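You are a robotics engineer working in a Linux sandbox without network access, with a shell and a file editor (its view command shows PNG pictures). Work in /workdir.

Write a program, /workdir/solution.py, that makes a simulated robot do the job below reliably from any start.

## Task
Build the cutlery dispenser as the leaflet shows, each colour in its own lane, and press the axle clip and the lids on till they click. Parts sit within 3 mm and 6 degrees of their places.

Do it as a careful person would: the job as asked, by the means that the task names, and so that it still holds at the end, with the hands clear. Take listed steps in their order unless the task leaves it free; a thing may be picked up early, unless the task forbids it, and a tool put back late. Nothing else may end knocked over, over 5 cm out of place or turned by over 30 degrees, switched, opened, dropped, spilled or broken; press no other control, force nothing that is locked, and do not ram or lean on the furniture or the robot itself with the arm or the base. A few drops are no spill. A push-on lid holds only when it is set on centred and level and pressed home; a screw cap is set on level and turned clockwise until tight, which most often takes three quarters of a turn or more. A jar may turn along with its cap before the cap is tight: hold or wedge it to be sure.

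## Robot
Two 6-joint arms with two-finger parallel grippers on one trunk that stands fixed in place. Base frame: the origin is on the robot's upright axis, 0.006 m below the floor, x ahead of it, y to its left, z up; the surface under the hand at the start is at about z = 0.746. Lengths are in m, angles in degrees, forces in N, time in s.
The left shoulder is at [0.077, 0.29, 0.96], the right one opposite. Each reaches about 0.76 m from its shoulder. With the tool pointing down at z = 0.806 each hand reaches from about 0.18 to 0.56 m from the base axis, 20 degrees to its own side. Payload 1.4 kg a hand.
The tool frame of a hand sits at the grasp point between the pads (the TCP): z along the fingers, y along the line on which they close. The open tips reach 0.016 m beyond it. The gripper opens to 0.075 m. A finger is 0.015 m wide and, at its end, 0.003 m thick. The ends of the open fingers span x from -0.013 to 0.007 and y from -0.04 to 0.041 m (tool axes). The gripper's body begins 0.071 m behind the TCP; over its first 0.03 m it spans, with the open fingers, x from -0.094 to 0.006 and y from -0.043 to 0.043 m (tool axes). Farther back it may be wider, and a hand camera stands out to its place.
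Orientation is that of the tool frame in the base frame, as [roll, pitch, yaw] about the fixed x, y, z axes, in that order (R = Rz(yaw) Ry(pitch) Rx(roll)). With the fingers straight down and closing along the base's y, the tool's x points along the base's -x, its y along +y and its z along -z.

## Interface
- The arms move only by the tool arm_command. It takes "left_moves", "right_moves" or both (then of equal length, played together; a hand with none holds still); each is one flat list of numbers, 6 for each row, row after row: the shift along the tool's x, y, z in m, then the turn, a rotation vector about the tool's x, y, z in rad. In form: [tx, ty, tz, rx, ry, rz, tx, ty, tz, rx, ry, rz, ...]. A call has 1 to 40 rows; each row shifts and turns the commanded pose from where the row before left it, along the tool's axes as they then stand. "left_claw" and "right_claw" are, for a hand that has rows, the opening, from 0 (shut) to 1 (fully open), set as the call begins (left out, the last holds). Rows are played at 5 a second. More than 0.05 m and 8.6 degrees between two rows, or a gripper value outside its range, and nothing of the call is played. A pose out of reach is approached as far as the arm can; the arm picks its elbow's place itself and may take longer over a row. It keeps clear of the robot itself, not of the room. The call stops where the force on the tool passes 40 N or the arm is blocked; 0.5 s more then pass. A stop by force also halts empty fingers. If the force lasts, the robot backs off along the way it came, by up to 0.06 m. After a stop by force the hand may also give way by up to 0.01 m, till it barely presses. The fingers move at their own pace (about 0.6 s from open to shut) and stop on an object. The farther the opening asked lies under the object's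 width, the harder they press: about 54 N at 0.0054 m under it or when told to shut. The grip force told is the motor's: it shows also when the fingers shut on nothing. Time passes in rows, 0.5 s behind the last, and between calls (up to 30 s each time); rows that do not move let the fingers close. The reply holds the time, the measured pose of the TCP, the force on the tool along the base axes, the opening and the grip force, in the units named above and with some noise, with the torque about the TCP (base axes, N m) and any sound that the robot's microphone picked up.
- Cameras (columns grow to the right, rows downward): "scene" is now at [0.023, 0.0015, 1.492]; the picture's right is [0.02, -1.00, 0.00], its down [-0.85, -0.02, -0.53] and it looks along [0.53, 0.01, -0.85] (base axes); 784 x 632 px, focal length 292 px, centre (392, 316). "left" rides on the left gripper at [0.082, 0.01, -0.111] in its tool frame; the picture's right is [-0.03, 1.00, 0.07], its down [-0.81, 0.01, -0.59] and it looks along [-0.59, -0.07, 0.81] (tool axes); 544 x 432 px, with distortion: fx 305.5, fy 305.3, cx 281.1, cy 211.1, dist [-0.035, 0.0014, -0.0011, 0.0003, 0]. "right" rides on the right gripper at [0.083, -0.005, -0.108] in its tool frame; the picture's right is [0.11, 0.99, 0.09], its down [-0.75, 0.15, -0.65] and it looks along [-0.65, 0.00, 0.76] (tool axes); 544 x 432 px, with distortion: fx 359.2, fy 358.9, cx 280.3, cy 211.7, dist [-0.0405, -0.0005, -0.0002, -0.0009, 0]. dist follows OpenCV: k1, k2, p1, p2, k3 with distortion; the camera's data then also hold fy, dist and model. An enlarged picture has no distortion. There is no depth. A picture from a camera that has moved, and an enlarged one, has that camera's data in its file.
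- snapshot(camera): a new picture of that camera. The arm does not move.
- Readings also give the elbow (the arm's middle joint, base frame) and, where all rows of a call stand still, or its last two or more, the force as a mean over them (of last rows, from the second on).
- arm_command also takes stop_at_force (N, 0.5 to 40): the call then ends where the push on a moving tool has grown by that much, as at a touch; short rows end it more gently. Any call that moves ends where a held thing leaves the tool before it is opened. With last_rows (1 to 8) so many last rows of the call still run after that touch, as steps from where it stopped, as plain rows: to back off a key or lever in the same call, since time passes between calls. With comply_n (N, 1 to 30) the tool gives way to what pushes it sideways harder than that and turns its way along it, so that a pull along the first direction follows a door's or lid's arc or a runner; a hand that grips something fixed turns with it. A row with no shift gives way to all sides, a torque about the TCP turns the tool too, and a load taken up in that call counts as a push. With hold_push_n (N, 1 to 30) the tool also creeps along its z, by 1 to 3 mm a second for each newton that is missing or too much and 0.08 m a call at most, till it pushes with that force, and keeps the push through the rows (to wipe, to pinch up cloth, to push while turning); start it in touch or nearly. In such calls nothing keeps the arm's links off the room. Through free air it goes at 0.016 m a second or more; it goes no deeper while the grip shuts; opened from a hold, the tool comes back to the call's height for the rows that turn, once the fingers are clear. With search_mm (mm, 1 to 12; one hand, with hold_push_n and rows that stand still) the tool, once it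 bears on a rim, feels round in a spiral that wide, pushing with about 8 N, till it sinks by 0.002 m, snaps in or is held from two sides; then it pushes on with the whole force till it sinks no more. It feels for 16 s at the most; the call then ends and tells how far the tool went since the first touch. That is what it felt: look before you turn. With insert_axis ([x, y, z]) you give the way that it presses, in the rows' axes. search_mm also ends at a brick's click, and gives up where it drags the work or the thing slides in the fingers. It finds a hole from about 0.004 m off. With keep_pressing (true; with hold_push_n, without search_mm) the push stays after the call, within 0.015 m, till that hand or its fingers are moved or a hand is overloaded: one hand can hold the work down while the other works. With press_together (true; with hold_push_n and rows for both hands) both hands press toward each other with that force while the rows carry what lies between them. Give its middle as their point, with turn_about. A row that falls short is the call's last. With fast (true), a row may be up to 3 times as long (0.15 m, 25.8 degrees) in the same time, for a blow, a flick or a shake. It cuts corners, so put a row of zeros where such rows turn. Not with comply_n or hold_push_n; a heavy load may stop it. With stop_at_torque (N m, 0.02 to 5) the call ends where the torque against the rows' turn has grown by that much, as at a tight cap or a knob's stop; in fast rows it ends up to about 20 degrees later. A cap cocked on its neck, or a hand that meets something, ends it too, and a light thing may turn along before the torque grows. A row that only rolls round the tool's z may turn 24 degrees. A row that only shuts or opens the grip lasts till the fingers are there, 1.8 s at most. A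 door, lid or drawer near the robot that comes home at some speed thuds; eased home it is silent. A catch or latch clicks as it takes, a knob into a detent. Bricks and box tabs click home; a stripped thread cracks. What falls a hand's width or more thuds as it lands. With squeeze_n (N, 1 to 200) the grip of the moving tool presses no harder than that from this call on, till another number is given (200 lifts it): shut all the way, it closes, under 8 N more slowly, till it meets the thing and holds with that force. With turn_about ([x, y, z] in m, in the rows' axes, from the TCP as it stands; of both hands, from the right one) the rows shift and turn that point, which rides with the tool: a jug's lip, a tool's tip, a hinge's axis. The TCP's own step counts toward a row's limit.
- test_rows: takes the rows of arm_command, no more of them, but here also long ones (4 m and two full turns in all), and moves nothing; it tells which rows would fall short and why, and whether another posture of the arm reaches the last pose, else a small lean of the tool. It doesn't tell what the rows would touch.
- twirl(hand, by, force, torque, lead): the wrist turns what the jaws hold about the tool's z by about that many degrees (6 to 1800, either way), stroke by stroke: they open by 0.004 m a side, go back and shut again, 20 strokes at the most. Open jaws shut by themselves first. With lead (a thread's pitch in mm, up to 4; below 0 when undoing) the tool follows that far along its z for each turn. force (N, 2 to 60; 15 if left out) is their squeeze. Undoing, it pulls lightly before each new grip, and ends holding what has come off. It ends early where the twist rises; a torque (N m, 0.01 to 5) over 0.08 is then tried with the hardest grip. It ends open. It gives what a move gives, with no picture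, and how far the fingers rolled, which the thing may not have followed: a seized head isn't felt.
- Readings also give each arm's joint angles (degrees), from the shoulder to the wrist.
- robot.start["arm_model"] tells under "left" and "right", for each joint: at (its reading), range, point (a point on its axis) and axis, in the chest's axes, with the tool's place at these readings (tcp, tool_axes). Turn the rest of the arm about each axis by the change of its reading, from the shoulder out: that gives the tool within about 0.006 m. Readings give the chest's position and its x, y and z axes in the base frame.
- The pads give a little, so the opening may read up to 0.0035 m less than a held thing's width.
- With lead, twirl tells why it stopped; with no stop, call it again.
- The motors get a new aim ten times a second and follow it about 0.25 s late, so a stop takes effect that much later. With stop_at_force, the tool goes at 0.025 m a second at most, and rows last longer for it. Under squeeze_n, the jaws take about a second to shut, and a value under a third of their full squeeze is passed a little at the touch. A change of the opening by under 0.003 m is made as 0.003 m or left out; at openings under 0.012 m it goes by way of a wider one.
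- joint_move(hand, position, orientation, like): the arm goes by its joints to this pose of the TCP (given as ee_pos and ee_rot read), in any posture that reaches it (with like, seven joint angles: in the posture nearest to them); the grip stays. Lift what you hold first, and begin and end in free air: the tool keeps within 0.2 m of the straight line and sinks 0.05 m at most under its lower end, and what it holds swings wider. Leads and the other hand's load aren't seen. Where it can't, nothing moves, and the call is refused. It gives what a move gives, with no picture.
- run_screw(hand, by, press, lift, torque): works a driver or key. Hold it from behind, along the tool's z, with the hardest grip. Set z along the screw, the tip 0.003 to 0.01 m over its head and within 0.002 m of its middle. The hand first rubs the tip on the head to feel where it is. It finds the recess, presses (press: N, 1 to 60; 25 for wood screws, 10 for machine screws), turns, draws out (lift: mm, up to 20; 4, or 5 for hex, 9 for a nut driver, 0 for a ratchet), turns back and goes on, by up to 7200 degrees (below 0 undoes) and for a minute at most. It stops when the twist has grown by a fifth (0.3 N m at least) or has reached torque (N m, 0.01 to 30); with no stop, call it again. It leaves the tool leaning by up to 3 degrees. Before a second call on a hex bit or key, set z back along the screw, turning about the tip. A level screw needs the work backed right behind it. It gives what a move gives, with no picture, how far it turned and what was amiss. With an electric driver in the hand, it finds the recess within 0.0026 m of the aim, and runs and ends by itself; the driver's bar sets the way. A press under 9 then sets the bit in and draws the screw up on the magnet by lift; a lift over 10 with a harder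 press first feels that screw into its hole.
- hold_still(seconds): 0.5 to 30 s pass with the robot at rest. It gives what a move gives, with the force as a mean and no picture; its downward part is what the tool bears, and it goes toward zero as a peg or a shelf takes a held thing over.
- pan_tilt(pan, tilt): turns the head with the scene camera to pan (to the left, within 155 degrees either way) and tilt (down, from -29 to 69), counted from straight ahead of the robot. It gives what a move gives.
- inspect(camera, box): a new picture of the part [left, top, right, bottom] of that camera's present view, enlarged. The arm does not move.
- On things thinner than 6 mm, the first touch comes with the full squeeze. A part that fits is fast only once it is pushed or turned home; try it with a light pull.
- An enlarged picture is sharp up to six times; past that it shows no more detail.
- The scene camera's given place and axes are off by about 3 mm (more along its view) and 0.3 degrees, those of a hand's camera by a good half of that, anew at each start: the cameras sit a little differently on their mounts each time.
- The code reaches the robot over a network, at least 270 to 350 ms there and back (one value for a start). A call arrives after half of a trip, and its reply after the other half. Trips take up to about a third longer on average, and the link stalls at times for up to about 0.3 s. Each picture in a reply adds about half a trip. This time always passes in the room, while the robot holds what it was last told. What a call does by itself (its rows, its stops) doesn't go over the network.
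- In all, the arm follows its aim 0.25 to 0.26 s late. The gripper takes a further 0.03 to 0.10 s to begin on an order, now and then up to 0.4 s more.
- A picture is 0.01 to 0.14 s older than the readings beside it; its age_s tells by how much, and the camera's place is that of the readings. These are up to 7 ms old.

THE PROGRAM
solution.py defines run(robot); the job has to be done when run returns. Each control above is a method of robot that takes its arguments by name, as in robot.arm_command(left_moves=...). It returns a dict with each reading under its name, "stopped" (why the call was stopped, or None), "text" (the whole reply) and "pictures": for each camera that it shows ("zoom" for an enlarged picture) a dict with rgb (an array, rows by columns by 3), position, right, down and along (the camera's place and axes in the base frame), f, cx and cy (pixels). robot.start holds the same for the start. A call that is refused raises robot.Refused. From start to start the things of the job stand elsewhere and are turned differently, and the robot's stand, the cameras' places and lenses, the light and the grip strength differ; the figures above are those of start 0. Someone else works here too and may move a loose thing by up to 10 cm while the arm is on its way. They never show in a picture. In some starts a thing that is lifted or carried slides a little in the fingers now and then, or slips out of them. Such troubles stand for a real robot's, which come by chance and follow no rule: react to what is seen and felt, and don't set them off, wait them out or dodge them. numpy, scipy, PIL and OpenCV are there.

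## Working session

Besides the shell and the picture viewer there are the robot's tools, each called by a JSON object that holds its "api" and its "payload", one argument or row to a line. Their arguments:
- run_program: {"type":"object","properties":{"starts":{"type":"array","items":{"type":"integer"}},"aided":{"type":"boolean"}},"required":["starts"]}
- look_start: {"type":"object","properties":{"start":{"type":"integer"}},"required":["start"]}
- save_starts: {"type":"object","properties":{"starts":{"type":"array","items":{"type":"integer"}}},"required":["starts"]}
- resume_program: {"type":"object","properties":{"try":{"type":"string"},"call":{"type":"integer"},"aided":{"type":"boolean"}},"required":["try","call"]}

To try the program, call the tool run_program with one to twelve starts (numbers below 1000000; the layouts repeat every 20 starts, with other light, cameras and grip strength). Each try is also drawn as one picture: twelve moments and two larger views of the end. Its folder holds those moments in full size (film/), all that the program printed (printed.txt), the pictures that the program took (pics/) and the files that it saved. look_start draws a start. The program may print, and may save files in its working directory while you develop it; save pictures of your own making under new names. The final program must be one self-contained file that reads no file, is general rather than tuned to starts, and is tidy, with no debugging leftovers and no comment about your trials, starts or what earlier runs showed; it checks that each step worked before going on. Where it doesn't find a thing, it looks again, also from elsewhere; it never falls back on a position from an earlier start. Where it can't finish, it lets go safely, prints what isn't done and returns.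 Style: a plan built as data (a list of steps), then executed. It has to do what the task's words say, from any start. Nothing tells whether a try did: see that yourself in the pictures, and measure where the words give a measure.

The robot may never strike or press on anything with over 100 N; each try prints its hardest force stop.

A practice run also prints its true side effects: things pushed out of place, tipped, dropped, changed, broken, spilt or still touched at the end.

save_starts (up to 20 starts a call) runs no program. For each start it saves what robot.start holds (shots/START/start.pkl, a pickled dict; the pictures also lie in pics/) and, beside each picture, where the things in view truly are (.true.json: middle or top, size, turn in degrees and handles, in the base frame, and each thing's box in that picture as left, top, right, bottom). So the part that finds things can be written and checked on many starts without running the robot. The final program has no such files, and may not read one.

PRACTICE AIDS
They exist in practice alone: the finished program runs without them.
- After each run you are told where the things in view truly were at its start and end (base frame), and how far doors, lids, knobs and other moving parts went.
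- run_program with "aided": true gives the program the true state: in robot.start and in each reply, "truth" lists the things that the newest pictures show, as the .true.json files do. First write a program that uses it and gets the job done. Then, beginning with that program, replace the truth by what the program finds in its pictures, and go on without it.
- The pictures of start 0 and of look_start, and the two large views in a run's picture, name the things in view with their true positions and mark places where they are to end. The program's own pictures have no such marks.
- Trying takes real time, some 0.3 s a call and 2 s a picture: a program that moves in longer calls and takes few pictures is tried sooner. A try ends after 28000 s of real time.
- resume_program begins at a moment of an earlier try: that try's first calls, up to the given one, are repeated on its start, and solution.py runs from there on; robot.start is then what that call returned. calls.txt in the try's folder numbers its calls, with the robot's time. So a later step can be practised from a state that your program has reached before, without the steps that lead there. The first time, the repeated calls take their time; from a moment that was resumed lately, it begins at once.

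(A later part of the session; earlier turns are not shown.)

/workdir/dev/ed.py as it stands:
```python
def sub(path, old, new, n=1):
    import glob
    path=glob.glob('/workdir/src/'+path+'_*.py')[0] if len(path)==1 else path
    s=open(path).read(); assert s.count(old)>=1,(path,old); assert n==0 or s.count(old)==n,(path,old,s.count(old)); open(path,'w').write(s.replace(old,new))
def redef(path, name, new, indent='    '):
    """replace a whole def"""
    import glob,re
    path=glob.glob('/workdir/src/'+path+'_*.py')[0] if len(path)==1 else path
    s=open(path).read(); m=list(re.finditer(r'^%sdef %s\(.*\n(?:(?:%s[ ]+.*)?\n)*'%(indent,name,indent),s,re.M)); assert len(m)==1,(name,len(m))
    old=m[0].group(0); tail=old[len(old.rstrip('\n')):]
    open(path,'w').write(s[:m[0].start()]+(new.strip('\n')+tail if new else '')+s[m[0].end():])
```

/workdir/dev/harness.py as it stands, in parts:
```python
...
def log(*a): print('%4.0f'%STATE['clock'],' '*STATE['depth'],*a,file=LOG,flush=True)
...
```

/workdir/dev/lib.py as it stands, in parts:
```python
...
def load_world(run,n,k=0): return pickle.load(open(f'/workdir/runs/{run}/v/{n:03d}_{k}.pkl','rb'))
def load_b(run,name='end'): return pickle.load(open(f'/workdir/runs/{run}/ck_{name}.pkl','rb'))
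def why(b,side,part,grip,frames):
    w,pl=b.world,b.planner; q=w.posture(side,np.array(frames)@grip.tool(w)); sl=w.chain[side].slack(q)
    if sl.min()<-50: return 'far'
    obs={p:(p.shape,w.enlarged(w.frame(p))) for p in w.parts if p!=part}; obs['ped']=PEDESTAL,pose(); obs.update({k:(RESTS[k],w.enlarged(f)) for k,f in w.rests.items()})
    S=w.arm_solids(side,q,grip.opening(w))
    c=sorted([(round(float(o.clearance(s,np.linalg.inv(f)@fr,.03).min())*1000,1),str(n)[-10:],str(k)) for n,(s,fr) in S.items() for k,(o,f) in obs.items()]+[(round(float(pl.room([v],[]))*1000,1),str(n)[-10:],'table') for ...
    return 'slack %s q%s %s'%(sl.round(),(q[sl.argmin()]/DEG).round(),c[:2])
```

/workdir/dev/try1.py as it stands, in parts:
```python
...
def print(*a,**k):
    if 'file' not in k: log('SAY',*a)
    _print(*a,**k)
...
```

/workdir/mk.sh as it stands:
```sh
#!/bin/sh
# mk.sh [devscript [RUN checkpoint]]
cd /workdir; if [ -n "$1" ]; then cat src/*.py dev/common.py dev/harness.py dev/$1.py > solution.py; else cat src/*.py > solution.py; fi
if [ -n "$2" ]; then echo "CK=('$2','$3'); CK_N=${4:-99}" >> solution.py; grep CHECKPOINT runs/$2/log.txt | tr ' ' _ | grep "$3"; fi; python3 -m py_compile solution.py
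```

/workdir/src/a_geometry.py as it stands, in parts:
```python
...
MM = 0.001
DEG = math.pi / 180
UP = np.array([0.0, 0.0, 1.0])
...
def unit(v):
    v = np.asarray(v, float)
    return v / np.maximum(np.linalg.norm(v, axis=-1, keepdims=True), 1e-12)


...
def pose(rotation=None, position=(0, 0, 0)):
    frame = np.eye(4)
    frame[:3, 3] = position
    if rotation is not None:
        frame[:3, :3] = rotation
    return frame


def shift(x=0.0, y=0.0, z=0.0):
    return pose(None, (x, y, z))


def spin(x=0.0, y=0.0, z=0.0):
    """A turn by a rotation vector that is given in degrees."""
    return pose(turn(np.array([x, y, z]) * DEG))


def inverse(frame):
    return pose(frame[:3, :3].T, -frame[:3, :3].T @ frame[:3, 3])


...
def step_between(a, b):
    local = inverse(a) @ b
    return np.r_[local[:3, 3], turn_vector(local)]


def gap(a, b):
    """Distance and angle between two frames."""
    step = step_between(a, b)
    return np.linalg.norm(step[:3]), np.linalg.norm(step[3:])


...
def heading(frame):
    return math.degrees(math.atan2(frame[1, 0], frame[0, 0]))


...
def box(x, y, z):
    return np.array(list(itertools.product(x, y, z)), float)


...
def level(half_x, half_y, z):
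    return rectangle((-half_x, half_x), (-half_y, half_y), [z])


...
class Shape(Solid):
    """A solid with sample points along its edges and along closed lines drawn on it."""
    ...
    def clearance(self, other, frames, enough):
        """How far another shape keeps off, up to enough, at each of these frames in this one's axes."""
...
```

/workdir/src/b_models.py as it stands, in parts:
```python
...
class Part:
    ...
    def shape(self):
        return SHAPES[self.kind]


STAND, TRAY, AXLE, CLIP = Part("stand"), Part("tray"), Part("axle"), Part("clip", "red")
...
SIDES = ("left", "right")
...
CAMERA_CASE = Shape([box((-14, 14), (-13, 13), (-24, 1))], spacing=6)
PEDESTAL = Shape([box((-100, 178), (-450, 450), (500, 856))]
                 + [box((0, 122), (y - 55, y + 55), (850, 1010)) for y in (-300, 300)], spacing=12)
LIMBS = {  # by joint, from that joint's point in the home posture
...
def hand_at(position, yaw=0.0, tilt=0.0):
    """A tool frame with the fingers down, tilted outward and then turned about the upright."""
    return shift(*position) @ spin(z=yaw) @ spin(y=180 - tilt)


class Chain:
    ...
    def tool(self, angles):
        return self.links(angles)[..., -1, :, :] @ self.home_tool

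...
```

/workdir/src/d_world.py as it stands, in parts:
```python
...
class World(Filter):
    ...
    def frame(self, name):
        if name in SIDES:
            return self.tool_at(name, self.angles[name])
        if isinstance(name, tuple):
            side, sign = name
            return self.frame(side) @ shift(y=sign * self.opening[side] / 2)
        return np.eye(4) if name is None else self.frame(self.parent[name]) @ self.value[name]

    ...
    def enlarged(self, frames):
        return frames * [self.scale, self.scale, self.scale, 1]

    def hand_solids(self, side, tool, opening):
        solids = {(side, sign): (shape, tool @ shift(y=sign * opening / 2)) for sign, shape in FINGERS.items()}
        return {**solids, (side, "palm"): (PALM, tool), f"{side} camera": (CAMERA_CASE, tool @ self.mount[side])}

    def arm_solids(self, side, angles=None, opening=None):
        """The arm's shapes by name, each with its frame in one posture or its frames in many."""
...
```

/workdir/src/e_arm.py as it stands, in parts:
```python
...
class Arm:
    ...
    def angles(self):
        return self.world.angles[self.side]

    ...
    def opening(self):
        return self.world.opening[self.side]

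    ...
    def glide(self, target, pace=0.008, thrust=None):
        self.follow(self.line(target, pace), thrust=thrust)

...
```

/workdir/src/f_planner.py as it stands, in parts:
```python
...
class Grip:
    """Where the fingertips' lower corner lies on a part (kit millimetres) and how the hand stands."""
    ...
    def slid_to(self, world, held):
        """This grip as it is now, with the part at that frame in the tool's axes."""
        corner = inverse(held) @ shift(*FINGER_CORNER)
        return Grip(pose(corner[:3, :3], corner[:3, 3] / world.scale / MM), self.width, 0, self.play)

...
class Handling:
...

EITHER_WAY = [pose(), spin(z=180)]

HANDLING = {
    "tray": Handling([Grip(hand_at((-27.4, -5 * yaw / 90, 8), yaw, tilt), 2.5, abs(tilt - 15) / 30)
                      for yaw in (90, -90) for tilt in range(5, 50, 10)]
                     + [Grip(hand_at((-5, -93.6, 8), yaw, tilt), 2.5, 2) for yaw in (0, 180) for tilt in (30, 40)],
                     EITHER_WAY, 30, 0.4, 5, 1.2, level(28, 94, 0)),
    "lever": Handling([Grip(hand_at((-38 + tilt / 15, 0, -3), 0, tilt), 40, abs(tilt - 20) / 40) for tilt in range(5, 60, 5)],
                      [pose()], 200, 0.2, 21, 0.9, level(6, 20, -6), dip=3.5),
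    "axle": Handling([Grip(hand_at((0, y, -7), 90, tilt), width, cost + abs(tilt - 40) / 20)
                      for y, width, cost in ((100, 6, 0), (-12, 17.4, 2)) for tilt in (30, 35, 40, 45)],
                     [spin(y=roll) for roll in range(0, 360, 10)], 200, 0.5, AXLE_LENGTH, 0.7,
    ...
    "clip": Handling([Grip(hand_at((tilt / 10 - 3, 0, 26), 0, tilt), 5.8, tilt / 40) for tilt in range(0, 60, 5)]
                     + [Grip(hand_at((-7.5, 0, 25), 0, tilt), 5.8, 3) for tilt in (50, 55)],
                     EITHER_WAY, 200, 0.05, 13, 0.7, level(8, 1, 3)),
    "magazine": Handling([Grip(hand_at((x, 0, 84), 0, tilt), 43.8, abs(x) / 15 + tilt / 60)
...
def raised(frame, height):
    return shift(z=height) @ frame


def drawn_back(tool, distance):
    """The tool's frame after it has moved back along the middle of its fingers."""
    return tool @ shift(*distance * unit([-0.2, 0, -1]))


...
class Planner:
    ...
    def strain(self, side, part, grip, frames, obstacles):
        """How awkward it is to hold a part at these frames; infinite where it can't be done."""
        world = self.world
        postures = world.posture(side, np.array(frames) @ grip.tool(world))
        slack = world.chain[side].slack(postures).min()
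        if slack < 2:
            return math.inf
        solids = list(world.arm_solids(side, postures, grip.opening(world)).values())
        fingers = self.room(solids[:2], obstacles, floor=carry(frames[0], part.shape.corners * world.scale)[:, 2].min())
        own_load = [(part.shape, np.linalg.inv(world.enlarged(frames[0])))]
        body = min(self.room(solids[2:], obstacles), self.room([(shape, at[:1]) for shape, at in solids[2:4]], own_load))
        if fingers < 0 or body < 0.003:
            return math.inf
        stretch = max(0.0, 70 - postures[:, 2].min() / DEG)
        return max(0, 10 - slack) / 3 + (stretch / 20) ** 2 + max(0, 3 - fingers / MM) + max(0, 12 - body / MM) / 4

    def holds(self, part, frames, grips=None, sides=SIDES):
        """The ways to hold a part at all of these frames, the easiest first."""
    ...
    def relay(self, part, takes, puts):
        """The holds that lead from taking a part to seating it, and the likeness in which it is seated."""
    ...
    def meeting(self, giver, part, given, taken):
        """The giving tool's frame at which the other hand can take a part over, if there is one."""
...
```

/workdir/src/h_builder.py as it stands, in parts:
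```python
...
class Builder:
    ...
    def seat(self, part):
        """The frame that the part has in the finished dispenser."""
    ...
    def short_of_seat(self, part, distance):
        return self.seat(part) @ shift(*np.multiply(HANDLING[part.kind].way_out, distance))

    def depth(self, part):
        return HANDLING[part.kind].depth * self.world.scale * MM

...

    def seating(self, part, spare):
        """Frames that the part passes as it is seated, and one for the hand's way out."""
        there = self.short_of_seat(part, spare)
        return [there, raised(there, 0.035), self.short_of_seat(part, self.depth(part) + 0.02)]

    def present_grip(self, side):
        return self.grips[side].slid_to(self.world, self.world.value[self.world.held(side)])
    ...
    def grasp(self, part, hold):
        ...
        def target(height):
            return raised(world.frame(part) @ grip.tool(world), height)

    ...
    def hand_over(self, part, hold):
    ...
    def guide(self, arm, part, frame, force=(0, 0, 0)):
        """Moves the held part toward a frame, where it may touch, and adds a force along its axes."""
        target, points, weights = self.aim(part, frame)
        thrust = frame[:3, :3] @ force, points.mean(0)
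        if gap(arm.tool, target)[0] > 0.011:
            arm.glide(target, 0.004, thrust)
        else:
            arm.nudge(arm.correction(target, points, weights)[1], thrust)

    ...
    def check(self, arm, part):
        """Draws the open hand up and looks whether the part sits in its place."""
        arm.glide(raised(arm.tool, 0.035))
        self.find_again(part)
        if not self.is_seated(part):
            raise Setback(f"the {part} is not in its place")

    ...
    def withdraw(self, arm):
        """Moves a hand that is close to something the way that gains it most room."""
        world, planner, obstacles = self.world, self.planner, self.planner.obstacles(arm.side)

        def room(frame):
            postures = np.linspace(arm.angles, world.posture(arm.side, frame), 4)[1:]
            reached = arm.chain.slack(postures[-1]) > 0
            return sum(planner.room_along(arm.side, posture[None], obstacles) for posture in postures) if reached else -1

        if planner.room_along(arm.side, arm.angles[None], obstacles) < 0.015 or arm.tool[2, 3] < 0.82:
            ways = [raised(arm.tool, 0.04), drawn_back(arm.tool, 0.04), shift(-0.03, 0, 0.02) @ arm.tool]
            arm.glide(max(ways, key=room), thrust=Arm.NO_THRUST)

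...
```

View /workdir/tmp/m.jpg

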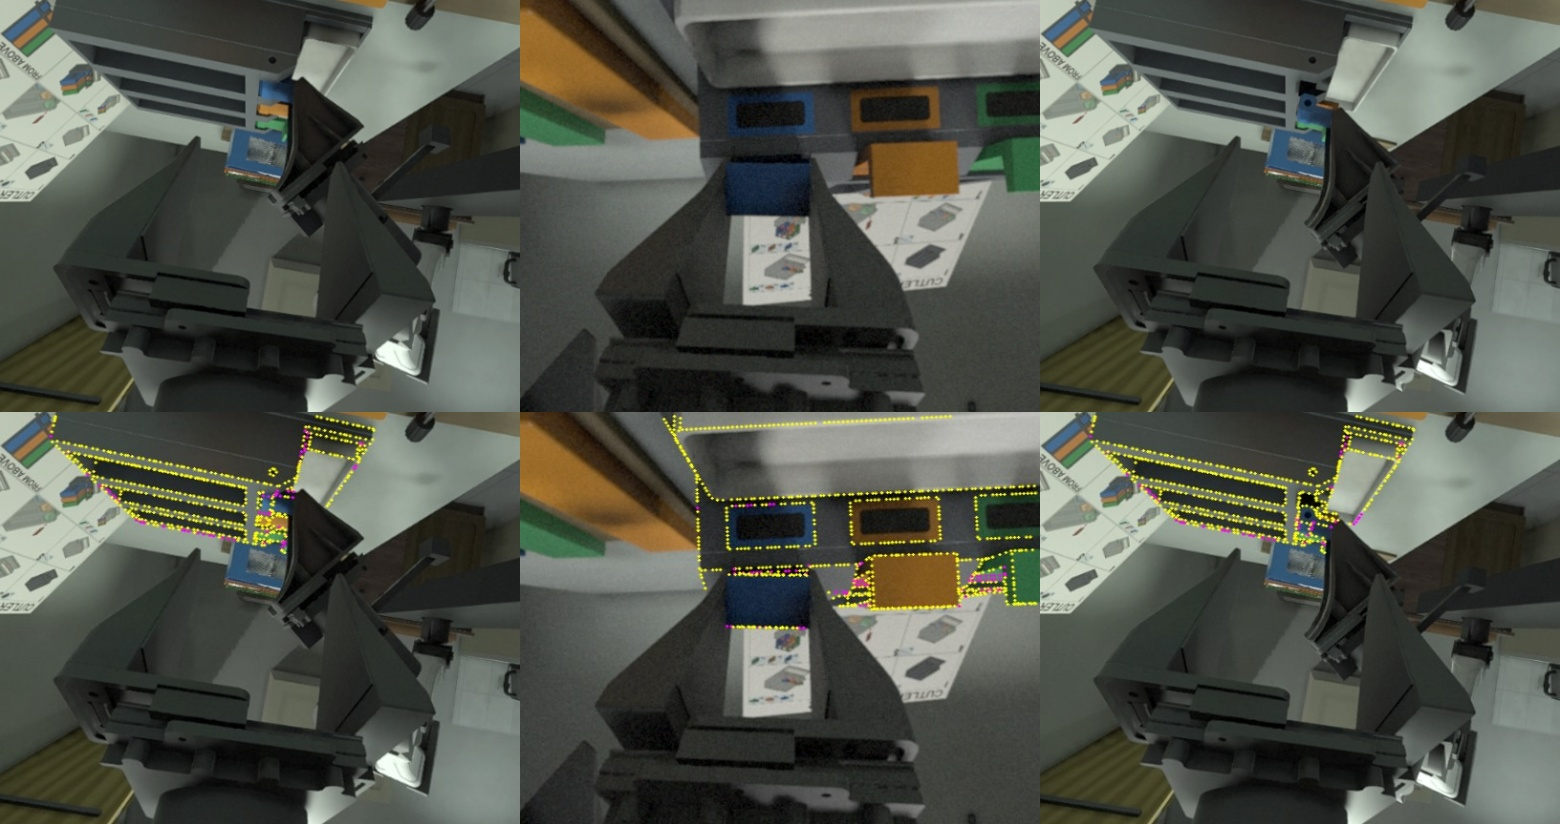

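```bash
cd /workdir && cat > tmp/a.py <<'E'
exec(open('dev/lib.py').read())
U=np.r_[[MM]*3,[DEG]*3]
b=load_b('023_start20','thread_axle')
for n,k in ((79,1),(89,1),(91,0)):
    _,w=load_world('023_start20',n,k); b.world=b.planner.world=w; p=Part('lever','blue'); S=w.arm_solids('left')
    print(w.scale,(w.angles['left']/DEG).round(), step_between(b.seat(p),w.frame(p))/U)
    for key in (('left',1),('left',-1)):
        s,f=S[key]; print(key,[ (str(o),round(1e3*o.shape.clearance(s,(np.linalg.inv(w.enlarged(w.frame(o)))@f)[None],.03)[0],1)) for o in (STAND,Part('lever','orange'),TRAY)])
    g=b.grips['left'].slid_to(w,w.value[p]); print(g.corner[:3,3],g.corner[:3,2],g.corner[:3,1])
E
python3 tmp/a.py; E=1 ./lg 023_start20 424 440 fit;  ./lg 023_start20 170 215 'fit|settled' | tail -22
```

```text
0.9568107858780923 [ 53.  60.  59.  26. 130.  36.] [ 1.93 -0.46  6.97  3.15 -1.67  1.52]
('left', 1) [('stand', np.float64(8.9)), ('orange lever', np.float64(19.9)), ('tray', np.float64(30.0))]
('left', -1) [('stand', np.float64(6.8)), ('orange lever', np.float64(30.0)), ('tray', np.float64(30.0))]
[-36.24   0.38  -3.62] [ 0.76  0.01 -0.65] [-0.01  1.    0.  ]
0.956809016969895 [ 53.  61.  57.  28. 129.  37.] [ 1.95 -0.6   6.53  3.18 -0.71  1.31]
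('left', 1) [('stand', np.float64(9.1)), ('orange lever', np.float64(20.0)), ('tray', np.float64(30.0))]
('left', -1) [('stand', np.float64(6.9)), ('orange lever', np.float64(30.0)), ('tray', np.float64(30.0))]
[-36.29   0.45  -3.56] [ 0.76  0.01 -0.65] [-0.01  1.    0.  ]
0.9568095883890413 [ 52.  55.  60.  28. 126.  36.] [-0.81 -4.5  38.85 -0.53 -0.42 -0.19]
('left', 1) [('stand', np.float64(30.0)), ('orange lever', np.float64(25.7)), ('tray', np.float64(30.0))]
('left', -1) [('stand', np.float64(30.0)), ('orange lever', np.float64(30.0)), ('tray', np.float64(30.0))]
[-35.99   0.45  -3.42] [ 0.76  0.01 -0.65] [-0.01  1.    0.  ]
 424 mv l 2 T0 err [0 0.4 0.1 0.2 0 0.2] F [-2 3 1] [-1 0.6 21.6 3.2 0.1 0.3]
 426 mv l 2 T0 err [0 -0.7 0.3 -0.5 -0.8 -0.2] F [-2 5 1] [-2 -1.6 9.7 3.1 0.9 0]
 428 mv l 2 T0 err [0 0 -0.1 -0.4 -0.1 -0.1] F [-1 2 0] [-1.9 -1.6 9.9 3.1 0.8 0]
 428 slide_in left blue lever 0.0000
 429 mv l 2 T0 err [-0.1 0.3 0 0.2 -0.2 0.4] F [-3 5 2] [0.6 -1.1 5.5 3 0 0.8]
 431 mv l 2 T0 err [-0.1 0.7 -0.1 0 -0.4 0.4] F [-3 4 4] [1 -0.8 5.2 3.1 -0.3 1]
 433 mv l 2 T0 err [0 0.4 0.1 -0.2 -0.1 0.3] F [-5 8 4] [0.9 -0.6 5 3.2 -0.2 1.1]
 434 mv l 2 T1 err [0.2 0.5 -0.1 0.2 -0.2 0.6] F [-6 7 4] [1.4 -0.4 4.8 3.1 -0.3 1.1]
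 436 mv l 2 T2 err [-0.2 0.4 0.1 -0.2 -0.2 0.2] F [-4 6 5] [0.8 -0.6 4.4 3.2 -0.2 1]
 438 mv l 2 T2 err [-0.1 0.5 -0.1 0.2 0.1 0.6] F [-4 9 7] [-0.1 -2.3 4.4 3 -0.2 0.8]
 439 mv l 2 T2 err [0.3 0.5 -0.2 0.2 -0.4 0.7] F [-4 6 5] [1.4 0.4 4.4 3.4 -0.6 1.3]
 439 watch [1.6 -0.6 6.3 3.2 -0.6 1.3] sd [0.5 0.3 0.4 0.3 0.5 0.5]
 195 watch [-3.4 2.5 27 3.5 0.4 0.1] sd [0.5 0.7 0.7 0.6 0.9 0.8]
 198 mv l 3 T0 F [0 0 2] [-0.8 1.6 19.4 3.5 -0.7 0.2]
 200 mv l 2 T0 F [0 1 2] [-3.2 -0.6 11.4 3.1 0.1 -0.1]
 202 mv l 2 T0 F [-1 2 1] [-3.7 -0.7 7.5 3 0.3 0.1]
 202 slide_in left green lever 0.0000
 204 mv l 2 T0 F [-4 4 2] [-0.5 0 1.9 3.4 -0.3 0.5]
 205 mv l 2 T0 F [-3 2 3] [-0.6 0.1 1.7 3.4 -0.3 0.6]
 207 mv l 2 T0 F [-5 3 5] [-0.6 0.3 1.5 3.4 -0.4 0.8]
 207 centre left green lever
 207 watch [-0.4 0.5 1.9 3.6 -0.7 0.8] sd [0.6 0.6 0.7 0.5 0.9 0.8]
 207 let_go left stand
 210 mv l 3 T0 F [-5 4 4] [-0.2 0.4 2.5 3.5 -0.7 0.9]
 210 push l [0 0 0] F [-5.0, 4.0, 3.5] tip [492.9 5.4 821.8] rot [0 -0.1 -0.1] [-0.2 0.4 2.5 3.5 -0.7 0.9]
 213 fingers (np.float64(0.05033236823601403),) 0.0503 0.0
 213 check left green lever
 215 mv l 5 F [0 0 -1] 
 215 find_again green lever
 215 SEATED green lever True [-0.7 1 0.6 1.3 -0.4 1.2] true [0.7 -0.9 0.9 0 0 0]
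 215 CHECKPOINT put_in_orange lever call 105
 215 put_in orange lever
 215 fetch orange lever
 215 take_stock
```

```bash
cd /workdir && python3 - <<'E'
exec(open('dev/ed.py').read())
sub('h','''        if gap(arm.tool, target)[0] > 0.011:
            arm.glide''','''        distance, angle = gap(arm.tool, target)
        if distance > 0.011 or angle > 2 * DEG:
            arm.glide''')
redef('h','seating','''
    def seating(self, part, spare):
        """The part's frame when it is let go, one for the hand's way out, and those before it enters."""
        there, before, dip = self.short_of_seat(part, spare), self.depth(part) + 0.02, HANDLING[part.kind].dip
        return [there, raised(there, 0.035), *[self.short_of_seat(part, before) @ spin(x=roll) for roll in {dip, -dip}]]
''')
sub('b','''PEDESTAL = Shape([box((-100, 178), (-450, 450), (500, 856))]
''','''PEDESTAL = Shape([box((-100, 178), (-450, 450), (500, 856)), box((-100, 50), (-50, 50), (850, 1500))]
''')
E
./lg 023_start20 760 862 'fit' | head -70
```

```text
 760 mv r 2 T0 F [2 -1 -3] [1.9 -216.5 1.5 -0.5 0.2 -0.1]
 762 mv r 2 T0 F [0 -1 -2] [0.3 -212.8 0.6 -0.1 0.6 0]
 762 slide_in right axle 0.1219
 764 mv r 2 T0 F [1 -1 -2] [1 -207.4 0.1 -0.1 0.6 -0.1]
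 765 mv r 2 T0 F [1 -4 -2] [0.6 -203 -0.6 -0.1 1 -0.2]
 767 mv r 4 T0 F [-3 -6 2] [-1.2 -201.5 2.9 -3.3 0.6 -0.4]
 769 mv r 2 T1 F [1 0 0] [-1.1 -200.3 2.4 -2.6 0.4 -0.3]
 771 mv r 2 T2 F [1 0 0] [-0.2 -199.2 1.9 -2.2 0.2 -0.1]
 772 mv r 2 T3 F [2 -1 1] [0.1 -194.3 1.5 -0.5 0 0.2]
 775 mv r 6 T0 F [1 0 2] [1.4 -174.4 -0.2 -0.2 -0.2 0]
 778 mv r 6 T0 F [0 -1 1] [-0.5 -153.4 0.1 -0.3 0.1 -0.3]
 780 mv r 6 T0 F [-3 -1 0] [0.2 -133.6 0 -0.2 0 -0.2]
 782 mv r 4 T0 F [-2 0 2] [0.5 -120.8 0.6 -0.3 0.1 -0.1]
 782 let_go right stand
 783 fingers (np.float64(0.01773580897708436),) 0.0174 0.1
 786 mv r 5 F [2 1 -2] 
 786 grasp axle right 1.1 grip([0 -12 -7] z[0 0.71 -0.71] c2.2)
 794 mv l 24 F [2 1 1] 
 797 mv r 8 F [0 0 1] 
 799 mv r 2 F [-2 2 2] 
 802 mv r 3 F [-4 1 5] 
 802 SAY thread the axle: the right arm is not where it was sent
 802 recover
 802 withdraw left
 802 withdraw right
 805 mv r 5 T0 F [0 0 -3] 
 805 thread axle
 805 grasp axle right 1.1 grip([0 -12 -7] z[0 0.71 -0.71] c2.2)
 807 mv r 2 F [0 -1 2] 
 810 mv r 1 F [-3 1 2] 
 812 mv r 3 F [-4 -1 7] 
 812 SAY thread the axle: the right arm is not where it was sent
 812 recover
 812 withdraw left
 812 withdraw right
 816 mv r 6 T0 F [0 0 -3] 
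 816 thread axle
 816 grasp axle right 1.1 grip([0 -12 -7] z[0 0.71 -0.71] c2.2)
 818 mv r 2 F [0 -1 2] 
 820 mv r 1 F [0 -1 3] 
 823 mv r 3 F [-1 -1 2] 
 825 mv r 2 F [-2 1 2] 
 827 mv r 2 F [-2 1 3] 
 828 mv r 2 F [-2 0 2] 
 830 mv r 2 F [-2 0 3] 
 832 mv r 2 F [-3 1 2] 
 833 mv r 2 F [-2 2 2] 
 833 settled 1.42
 833 close_on right axle grip([0 -12 -7] z[0 0.71 -0.71] c2.2)
 835 fingers (0, 200) 0.0159 54.0
 835 slide_in right axle -0.0030
 837 mv r 6 T0 F [1 -2 -3] [1.5 -97.2 -1.2 0.1 -0.8 0.2]
 840 mv r 6 T0 F [1 -1 -3] [0.4 -75.7 0 -0.2 0.1 -0.4]
 842 mv r 6 T0 F [0 -1 2] [-0.1 -53.9 -0.4 -0.2 -0.1 0]
 844 mv r 6 T0 F [1 -1 2] [0.3 -32.7 -0.4 -0.2 -0.1 0.1]
 847 mv r 6 T0 F [-2 -1 1] [0 -12.2 -0.1 -0.3 0 -0.1]
 849 mv r 5 T0 F [-3 -3 4] [0 2.5 -0.8 -0.3 -0.2 0]
 849 let_go right stand
 850 fingers (np.float64(0.02863249189506598),) 0.0287 0.0
 850 check right axle
 853 mv r 5 F [1 0 -3] 
 853 find_again axle
 853 SEATED axle True [-0.8 1 -1 0.6 -0.2 0.7] true [-0.1 201.6 -0.6 89.5 0 156.2]
 853 CHECKPOINT snap_on_clip call 475
 853 snap_on clip
 853 fetch clip
 853 take_stock
 862 mv r 27 F [1 1 -1] 
 862 SAY snap on the clip: no grip serves for the clip
 862 recover
```

```bash
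cd /workdir && E=1 ./lg 023_start20 795 826 | head -40
```

```text
 797 mv r 8 err [-0.2 0.1 -0.1 0.5 -0.6 -0.5] F [0 0 1] 
 797 fit #159 stand 0.79 (r0.82/334) d0.9 a0.2, green lid 0.66, orange li 0.87
 797 fit #159 axle 0.85 (r0.85/41) d2.9 a1.1
 799 mv r 2 err [0 -0.1 -0.1 0.1 -0.1 0] F [-2 2 2] 
 799 fit #160 stand 0.74 (r0.77/333) d0.2 a0.1, green lid 0.65, orange li 0.87
 799 fit #160 axle 0.84 (r0.84/35) d1.0 a0.3
 802 mv r 3 err [-0.1 0.8 0.4 3 1.8 0.5] F [-4 1 5] 
 802 fit #161 axle 0.69 (r0.70/24) d0.9 a0.0
 802 SAY thread the axle: the right arm is not where it was sent
 802 recover
 802 withdraw left
 802 withdraw right
 805 mv r 5 T0 err [-0.1 -0.4 0.1 -1.2 -0.5 -0.2] F [0 0 -3] 
 805 thread axle
 805 grasp axle right 1.1 grip([0 -12 -7] z[0 0.71 -0.71] c2.2)
 807 mv r 2 err [-0.1 -0.4 0.2 -0.1 -0.6 -0.3] F [0 -1 2] 
 807 fit #162 stand 0.77 (r0.79/331) d1.6 a0.2, green lid 0.66, orange li 0.87
 807 fit #162 axle 0.84 (r0.84/37) d1.4 a0.4
 810 mv r 1 err [0.1 -0.2 0.2 -1 0.3 0.1] F [-3 1 2] 
 810 fit #163 stand 0.71 (r0.73/319) d0.5 a0.1, green lid 0.64, orange li 0.87
 810 fit #163 axle 0.86 (r0.86/38) d0.3 a0.0
 812 mv r 3 err [0.1 1.3 0.2 2.7 1 -0.1] F [-4 -1 7] 
 812 fit #164 axle 0.75 (r0.73/23) d1.2 a0.2
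 812 SAY thread the axle: the right arm is not where it was sent
 812 recover
 812 withdraw left
 812 withdraw right
 816 mv r 6 T0 err [0 -0.1 -0.1 -1.1 -0.8 -0.3] F [0 0 -3] 
 816 thread axle
 816 grasp axle right 1.1 grip([0 -12 -7] z[0 0.71 -0.71] c2.2)
 818 mv r 2 err [0 -0.9 -0.2 0.1 -0.7 -0.1] F [0 -1 2] 
 818 fit #165 stand 0.77 (r0.79/333) d0.7 a0.1, green lid 0.66, orange li 0.87
 818 fit #165 axle 0.85 (r0.85/34) d1.7 a0.7
 820 mv r 1 err [-0.1 0.1 0 -0.8 0 -0.1] F [0 -1 3] 
 820 fit #166 stand 0.72 (r0.74/319) d0.2 a0.1, green lid 0.66, orange li 0.87
 820 fit #166 axle 0.85 (r0.86/36) d0.5 a0.1
 823 mv r 3 err [0.2 -0.3 -0.3 0.5 1.3 -0.4] F [-1 -1 2] 
 823 fit #167 axle 0.81 (r0.80/31) d2.2 a0.3
 825 mv r 2 err [0 0.2 0 -0.9 -0.3 0.3] F [-2 1 2] 
```

```bash
cd /workdir && cat > tmp/a.py <<'E'
exec(open('dev/lib.py').read())
U=np.r_[[MM]*3,[DEG]*3]
b=load_b('023_start20','snap_on_clip')
for n in (159,160,161,163,164,166,167):
    _,w=load_world('023_start20',n,0); b.world=b.planner.world=w; S=w.arm_solids('right')
    g=b.grips['right'].slid_to(w,inverse(w.frame('right'))@w.frame(AXLE))
    c=sorted([(round(float(1e3*o.shape.clearance(s,(np.linalg.inv(w.enlarged(w.frame(o)))@f)[None],.05)[0]),1),str(k),str(o)) for o in w.parts for k,(s,f) in S.items()])
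    print(n,(w.angles['right']/DEG).round(),g.corner[:3,3],c[:3])
E
python3 tmp/a.py; ./vw 023_start20 3 480 160r 161r 167r
```

```text
159 [ -15.   28.  136.  -36.   34. -104.] [ 36.4  -10.08  13.18] [(10.8, "('right', 1)", 'axle'), (38.9, "('right', -1)", 'axle'), (42.0, "('right', 'palm')", 'blue lid')]
160 [ -16.   31.  134.  -36.   32. -106.] [ 24.87 -11.76   8.42] [(2.6, "('right', 1)", 'axle'), (28.7, "('right', -1)", 'axle'), (34.0, "('right', 'palm')", 'blue lid')]
161 [ -15.   36.  134.  -46.   31. -106.] [26.35 -9.97 -2.04] [(-0.7, "('right', 1)", 'axle'), (26.4, "('right', 'palm')", 'blue lid'), (29.8, "('right', -1)", 'axle')]
163 [ -15.   32.  134.  -36.   32. -105.] [ 22.7  -11.42   8.86] [(1.7, "('right', 1)", 'axle'), (26.6, "('right', -1)", 'axle'), (31.4, "('right', 'palm')", 'blue lid')]
164 [ -15.   36.  134.  -45.   31. -105.] [ 26.39 -11.53  -2.14] [(-0.7, "('right', 1)", 'axle'), (26.6, "('right', 'palm')", 'blue lid'), (29.8, "('right', -1)", 'axle')]
166 [ -14.   32.  135.  -38.   33. -104.] [ 24.42 -10.53   8.83] [(2.7, "('right', 1)", 'axle'), (28.3, "('right', -1)", 'axle'), (30.4, "('right', 'palm')", 'blue lid')]
167 [ -15.   38.  135.  -45.   32. -104.] [ 1.79 -7.83 -2.36] [(4.0, "('right', 1)", 'axle'), (7.4, "('right', -1)", 'axle'), (12.9, "('right', 'palm')", 'blue lid')]
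```

View /workdir/tmp/m.jpg

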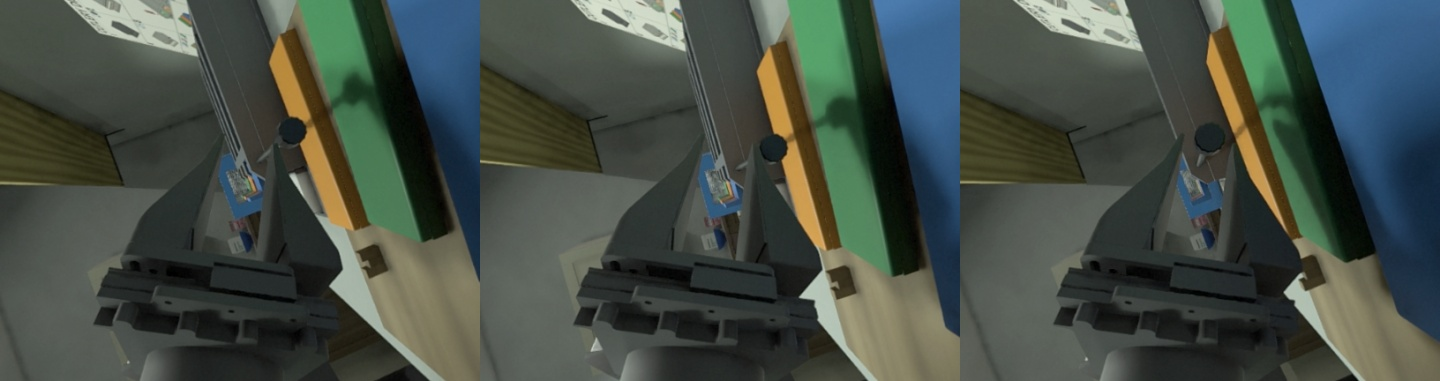

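```bash
cd /workdir && python3 - <<'E'
exec(open('dev/ed.py').read())
sub('f','''def drawn_back(tool, distance):''','''def drawn_up(tool, distance):
    """The tool's frame after it has risen without moving toward either finger."""
    return shift(*distance * unit(UP - tool[2, 1] * tool[:3, 1] - 0.01 * tool[:3, 2])) @ tool


def drawn_back(tool, distance):''')
sub('h','return raised(world.frame(part) @ grip.tool(world), height)','return drawn_up(world.frame(part) @ grip.tool(world), height)')
sub('h','arm.glide(raised(arm.tool, 0.035))','arm.glide(drawn_up(arm.tool, 0.035))',0)
sub('h','ways = [raised(arm.tool, 0.04), drawn_back','ways = [raised(arm.tool, 0.04), drawn_up(arm.tool, 0.04), drawn_back')
sub('f','''        return max(0, 10 - slack) / 3 + (stretch / 20) ** 2 + max(0, 3 - fingers / MM) + max(0, 12 - body / MM) / 4
''','''        roll = abs((frames[0] @ grip.corner)[2, 1])
        return max(0, 10 - slack) / 3 + (stretch / 20) ** 2 + max(0, 3 - fingers / MM) + max(0, 12 - body / MM) / 4 + roll
''')
E
cat > tmp/a.py <<'E'
exec(open('dev/lib.py').read())
b=load_b('023_start20','end'); w=b.world; p=CLIP; pl=b.planner
print(w.frame(p)[:3,3],heading(w.frame(p)))
takes=pl.holds(p,[w.frame(p),raised(w.frame(p),.04)]); puts=pl.holds(p,b.seating(p,0))
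print(len(takes),len(puts))
for side in SIDES:
  for g in HANDLING['clip'].grips[::2]:
    print(side,g.corner[:3,2],why(b,side,p,g,b.seating(p,0)).replace("(-","(-")[:200])
E
sed -i "s/for n,(s,fr) in S.items() for k,(o,f) in obs.items()\]/for n,(s,fr) in S.items() for k,(o,f) in obs.items() if not(k=='ped' and s is LIMBS[1])]/" dev/lib.py; python3 tmp/a.py
```

```text
[ 0.33 -0.4   0.75] 7.573984451347187
5 18
left [ 0.  0. -1.] far
left [ 0.17  0.   -0.98] far
left [ 0.34  0.   -0.94] slack [23. 13. 14.] q[29. 63. 33. 68. 99. 25.] [(3.5, "left', -1)", 'stand'), (11.6, "left', -1)", 'green lever')]
left [ 0.5   0.   -0.87] slack [48. 43. 43.] q[ 31.  48.  63.  44. 105.  25.] [(3.5, "left', -1)", 'stand'), (11.3, "left', -1)", 'green lever')]
left [ 0.64  0.   -0.77] slack [64. 61. 61.] q[ 33.  40.  81.  25. 110.  24.] [(3.5, "left', -1)", 'stand'), (11.2, "left', -1)", 'green lever')]
left [ 0.77  0.   -0.64] slack [63. 63. 63.] q[ 35.  39.  98.  -0. 115.  22.] [(3.5, "left', -1)", 'stand'), (11.1, "left', -1)", 'green lever')]
left [ 0.77  0.   -0.64] slack [62. 62. 62.] q[ 35.  37. 100.  -1. 116.  23.] [(1.9, "left', -1)", 'stand'), (8.7, "left', -1)", 'green lever')]
right [ 0.  0. -1.] far
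right [ 0.17  0.   -0.98] far
right [ 0.34  0.   -0.94] far
right [ 0.5   0.   -0.87] slack [19.  8.  9.] q[ 39.  66.  28.  61. 109.  34.] [(3.5, "ight', -1)", 'stand'), (11.3, "ight', -1)", 'green lever')]
right [ 0.64  0.   -0.77] slack [43. 38. 39.] q[ 41.  52.  58.  37. 115.  33.] [(3.5, "ight', -1)", 'stand'), (11.2, "ight', -1)", 'green lever')]
right [ 0.77  0.   -0.64] slack [56. 55. 55.] q[ 44.  46.  75.  18. 122.  30.] [(3.5, "ight', -1)", 'stand'), (11.1, "ight', -1)", 'green lever')]
right [ 0.77  0.   -0.64] slack [55. 55. 55.] q[ 44.  47.  81.  11. 123.  31.] [(2.0, "ight', -1)", 'stand'), (8.8, "ight', -1)", 'green lever')]
```

```bash
cd /workdir && sed -n '/^def clip_shape/,/^def other/p' src/b_models.py; cat > tmp/a.py <<'E'
exec(open('dev/lib.py').read())
b=load_b('023_start20','end'); w=b.world; p=CLIP; pl=b.planner
fr=[w.frame(p),raised(w.frame(p),.04)]
takes=pl.holds(p,fr); puts=pl.holds(p,b.seating(p,0))
for g in HANDLING['clip'].grips[4:12:2]: print(g.corner[:3,2],why(b,'right',p,g,np.array(fr)@takes[0].likeness))
for t in takes:
  for g in HANDLING['clip'].grips[-4:]:
    a,c=t.grip.tool(w),spin(z=180)@g.tool(w); o=g.opening(w)
    cl=min(s.clearance(s2,(inverse(f)@f2)[None],.03)[0] for s2,f2 in w.hand_solids('left',c,o).values() for s,f in w.hand_solids('right',a,o).values())
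    print(t.side,t.grip.corner[:3,2],g.corner[:3,3],g.corner[:3,2],round(cl*1e3,1),pl.meeting('right',p,a,c) is not None)
print(0.12*p.shape.radius-2*MM)
E
python3 tmp/a.py
```

```text
def clip_shape():
    thick = (-2.9, 2.9)
    prong = np.array([(2.5, 12.8), (10.55, 12.8), (9.1, 0), (3.8, 0), (2.5, 1.4)])
    flank = np.array([(10.55, 12.8), (10.9, 16), (10.9, CLIP_HEIGHT)])
    return Shape([prism(prong, thick), prism(prong * [-1, 1], thick), prism([*flank, *flank * [-1, 1]], thick)], spacing=1)


SHAPES = {
    "stand": stand_shape(),
    "lever": lever_shape(),
    "magazine": magazine_shape(),
    "lid": Shape([box((-90.7, 90.7), (-24.8, 24.8), (0, LID_HEIGHT))], spacing=1.5),
    "tray": Shape([np.vstack([rounded(27.9, 94.1, 3.3, 0), rounded(28.9, 95.1, 3.3, 22)])], spacing=1.5),
    "axle": Shape([rod((-16, 8.7), (0, 8.7)), rod((0, 3), (211, 3)), rod((211, 2), (220, 2)),
                   rod((220, 3), (223.5, 3), (AXLE_LENGTH, 1.2))], spacing=1),
    "clip": clip_shape(),
}

# How high each kind's origin lies over the table as the kit is laid out.
LAID_OUT = {"stand": 0, "lever": 17.2, "magazine": 7.8, "lid": 8.0, "tray": 8.0, "axle": 24.8, "clip": 7.9}

# The ways in which each kind may lie after a fall.
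FACES = {
    "stand": [],
    "tray": [pose(), spin(y=90)],
    "lever": [spin(y=-13), spin(y=159), spin(x=90), spin(x=-90), spin(y=-90)],
    "axle": [spin(x=-1.5)],
    "clip": [spin(x=90), spin(y=90)],
    "magazine": [pose(), spin(x=90), spin(y=90)],
    "lid": [pose(), spin(x=90)],
}

# The rests that stay on the boards when a part is taken.
RESTS = {
    "axle": Shape([box((-12, 12), (y - 6, y + 6), (-17, 5)) for y in (40, 182)]),
    "clip": Shape([box((-13, 13), (sign * 3.3, sign * 13), (0, 14)) for sign in (-1, 1)]),
}


@dataclass(frozen=True)
class Part:
    kind: str
    colour: str = "plain"

    def __str__(self):
        return f"{self.colour} {self.kind}" if self.colour in COLOURS else self.kind

    @property
    def shape(self):
        return SHAPES[self.kind]


STAND, TRAY, AXLE, CLIP = Part("stand"), Part("tray"), Part("axle"), Part("clip", "red")
LEVERS, MAGAZINES, LIDS = ([Part(kind, colour) for colour in COLOURS] for kind in ("lever", "magazine", "lid"))
KIT = [STAND, *LIDS, *MAGAZINES, *LEVERS, TRAY, AXLE, CLIP]


# ---------------------------------------------------------------- the robot's body

SIDES = ("left", "right")
JOINTS = [0, 1, 3, 4, 5, 6]
FULL_OPENING = 0.075
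FINGER_CORNER = np.array([5.6, 0, 16]) * MM
FINGER_SECTIONS = (  # z, x from and to, inner and outer face
    (16, -4, 5.6, 0, 2.8), (7.1, -13.6, 5.9, 0.1, 4.2), (-10.5, -28.7, 5.9, 0.8, 7.5), (-64.4, -78.4, 6.7, 4.5, 28.9))


def other(side):
[ 0.34  0.   -0.94] slack [36. 40.] q[-23.  11. 139.  11.  80. -32.] [(9.3, 'ght camera', 'ped'), (10.7, "ight', -1)", 'clip')]
[ 0.5   0.   -0.87] slack [27. 31.] q[-27.   6. 148.  -1.  73. -33.] [(-11.0, 'ght camera', 'ped'), (9.5, "', 'palm')", 'ped')]
[ 0.64  0.   -0.77] slack [18. 22.] q[-31.   4. 157. -15.  66. -34.] [(-18.3, 'ght camera', 'ped'), (-2.3, "', 'palm')", 'ped')]
[ 0.77  0.   -0.64] slack [11. 14.] q[-36.   7. 164. -33.  57. -35.] [(-22.1, 'ght camera', 'ped'), (-9.4, "', 'palm')", 'ped')]
right [ 0.  0. -1.] [ 2.  0. 26.] [ 0.77  0.   -0.64] -20.0 True
right [ 0.  0. -1.] [ 2.5  0.  26. ] [ 0.82  0.   -0.57] -23.2 True
right [ 0.  0. -1.] [-7.5  0.  25. ] [ 0.77  0.   -0.64] -19.6 True
right [ 0.  0. -1.] [-7.5  0.  25. ] [ 0.82  0.   -0.57] -29.9 True
right [ 0.09  0.   -1.  ] [ 2.  0. 26.] [ 0.77  0.   -0.64] -23.2 True
right [ 0.09  0.   -1.  ] [ 2.5  0.  26. ] [ 0.82  0.   -0.57] -26.8 True
right [ 0.09  0.   -1.  ] [-7.5  0.  25. ] [ 0.77  0.   -0.64] -29.1 True
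right [ 0.09  0.   -1.  ] [-7.5  0.  25. ] [ 0.82  0.   -0.57] -20.3 True
right [ 0.17  0.   -0.98] [ 2.  0. 26.] [ 0.77  0.   -0.64] -26.8 True
right [ 0.17  0.   -0.98] [ 2.5  0.  26. ] [ 0.82  0.   -0.57] -20.0 True
right [ 0.17  0.   -0.98] [-7.5  0.  25. ] [ 0.77  0.   -0.64] -20.4 True
right [ 0.17  0.   -0.98] [-7.5  0.  25. ] [ 0.82  0.   -0.57] -20.1 True
right [ 0.26  0.   -0.97] [ 2.  0. 26.] [ 0.77  0.   -0.64] -19.9 True
right [ 0.26  0.   -0.97] [ 2.5  0.  26. ] [ 0.82  0.   -0.57] -20.3 True
right [ 0.26  0.   -0.97] [-7.5  0.  25. ] [ 0.77  0.   -0.64] -20.0 True
right [ 0.26  0.   -0.97] [-7.5  0.  25. ] [ 0.82  0.   -0.57] -20.4 True
right [ 0.34  0.   -0.94] [ 2.  0. 26.] [ 0.77  0.   -0.64] -20.2 True
right [ 0.34  0.   -0.94] [ 2.5  0.  26. ] [ 0.82  0.   -0.57] -20.5 True
right [ 0.34  0.   -0.94] [-7.5  0.  25. ] [ 0.77  0.   -0.64] -19.8 True
right [ 0.34  0.   -0.94] [-7.5  0.  25. ] [ 0.82  0.   -0.57] -20.3 True
0.0008604838751511954
```

```bash
cd /workdir && sed -n 1,16p src/b_models.py | grep = && python3 - <<'E'
exec(open('dev/ed.py').read())
sub('f','''EITHER_WAY = [pose(), spin(z=180)]
''','''def pinches(axes, tilts, width, cost=6):
    """Grips that close along the y of some axes with the pads' middle at their origin, the hand either way round."""
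    return [Grip(axes @ spin(y=180 - tilt) @ spin(z=roll) @ shift(6, 0, 6), width, cost) for tilt in tilts for roll in (0, 180)]


EITHER_WAY = [pose(), spin(z=180)]
''')
sub('f','''[pose()], 200, 0.2, 21, 0.9, level(6, 20, -6), dip=3.5),''','''[pose()], 200, 0.2, 21, 0.9, level(6, 20, -6), dip=3.5,
                      makeshifts=(*pinches(pose(), range(0, 360, 20), 40), *pinches(shift(-38, 0, 8), range(0, 360, 20), 40),
                                  *pinches(shift(y=-12) @ spin(x=90), (-30, 0, 30), 17.4),
                                  *pinches(shift(y=12) @ spin(x=-90), (-30, 0, 30), 17.4))),''')
sub('f','''Handling([Grip(hand_at((0, y, -7), 90, tilt), width, cost + abs(tilt - 40) / 20)
                      for y, width, cost in ((100, 6, 0), (-12, 17.4, 2)) for tilt in (30, 35, 40, 45)],''','''Handling([Grip(hand_at((0, y, z), 90, tilt), width, cost + abs(tilt - 40) / 20) for tilt in (30, 35, 40, 45)
                      for y, z, width, cost in ((100, -7, 6, 0), (90, -4.5, 6, 4), (-12, -7, 17.4, 2))],''')
sub('f','''                     + [Grip(hand_at((-7.5, 0, 25), 0, tilt), 5.8, 3) for tilt in (50, 55)],
                     EITHER_WAY, 200, 0.05, 13, 0.7, level(8, 1, 3)),''','''                     + [Grip(hand_at((0, tilt / 7 - 6.5, 25.5), 90, tilt), 21.8, 4 + tilt / 40) for tilt in range(0, 50, 10)],
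                     EITHER_WAY, 200, 0.05, 13, 0.7, level(8, 1, 3),
                     makeshifts=(*pinches(shift(0, -4.2, 18) @ spin(z=90), (85, 90, 95), 21.8),
                                 *pinches(shift(-3, 0, 14), (90, 120, 150, 180), 5.8))),''')
E
cat > tmp/a.py <<'E'
exec(open('dev/lib.py').read())
b=load_b('023_start20','end'); w=b.world; p=CLIP; pl=b.planner
fr=[w.frame(p),raised(w.frame(p),.04)]
t=time.time();takes=pl.holds(p,fr,HANDLING['clip'].any_grips); puts=pl.holds(p,b.seating(p,0))
H,l=pl.relay(p,takes,puts); print(time.time()-t)
for h in H: print(h.side,h.cost,h.grip.corner[:3,3],h.grip.corner[:3,2])
for h in puts: print(h.side,round(h.cost,1),h.grip.corner[:3,2],h.likeness[0,0],end='; ')
E
python3 tmp/a.py; ./mk.sh try1 023_start20 snap_on_clip
```

```text
COLOURS = ("green", "orange", "blue")
LANES = (66.1, 0.0, -66.1)
FRONT, SIDE, DECK, TOP = -33.6, 105.0, 56.0, 77.7
BORE_X, BORE_Z = -9.55, 65.0
POCKET_FRONT, POCKET_BACK = 14.9, 192.5
TRAY_X, TRAY_Z = -65.7, 7.2
MAGAZINE_HEIGHT, LID_HEIGHT, LID_SKIRT, CLIP_HEIGHT, AXLE_LENGTH = 109.4, 15.1, 8.0, 42.0, 227.5
0.35362744331359863
right 2.5035713735626555 [ 0.   -0.79 25.5 ] [ 0.    0.64 -0.77]
left 0.4 [ 0.57  0.   -0.82] 1.0; left 0.5 [ 0.64  0.   -0.77] 1.0; left 0.5 [ 0.5   0.   -0.87] 1.0; left 0.6 [ 0.71  0.   -0.71] 1.0; right 0.6 [ 0.71  0.   -0.71] 1.0; left 0.6 [ 0.77  0.   -0.64] 1.0; right 0.6 [ 0.77  0.   -0.64] 1.0; left 0.7 [ 0.82  0.   -0.57] 1.0; right 0.7 [ 0.82  0.   -0.57] 1.0; right 0.8 [ 0.64  0.   -0.77] 1.0; left 1.2 [ 0.42  0.   -0.91] 1.0; right 1.8 [ 0.57  0.   -0.82] 1.0; left 3.7 [ 0.34  0.   -0.94] 1.0; right 4.7 [ 0.    0.64 -0.77] 1.0; left 5.0 [ 0.    0.64 -0.77] -1.0; left 5.6 [ 0.    0.5  -0.87] -1.0; right 5.6 [ 0.5   0.   -0.87] 1.0; _853__CHECKPOINT_snap_on_clip_call_475
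```

```bash
cd /workdir && ./mk.sh try1 && cat > st <<'E'
#!/bin/bash
# st RUNPREFIX : one line per start with step times and setbacks
for d in /workdir/runs/$1*; do echo "== $(basename $d)"; grep -E 'CHECKP|SAY|hand_over|TEXT' $d/log.txt | grep -v 'heard: snap' | sed -E 's/ +/ /g; s/CHECKPOINT (put_in_|press_on_|snap_on_|thread_)?//; s/ call [0-9]+//; s/(green|orange|blue) (lev|mag|lid)[a-z]*$/\2/; s/hand_over.*/HO/; s/SAY [^:]*:/!/' | cut -c1-110 | tr '\n' ';'; echo; done
E
chmod +x st
```

```text
(no output)
```

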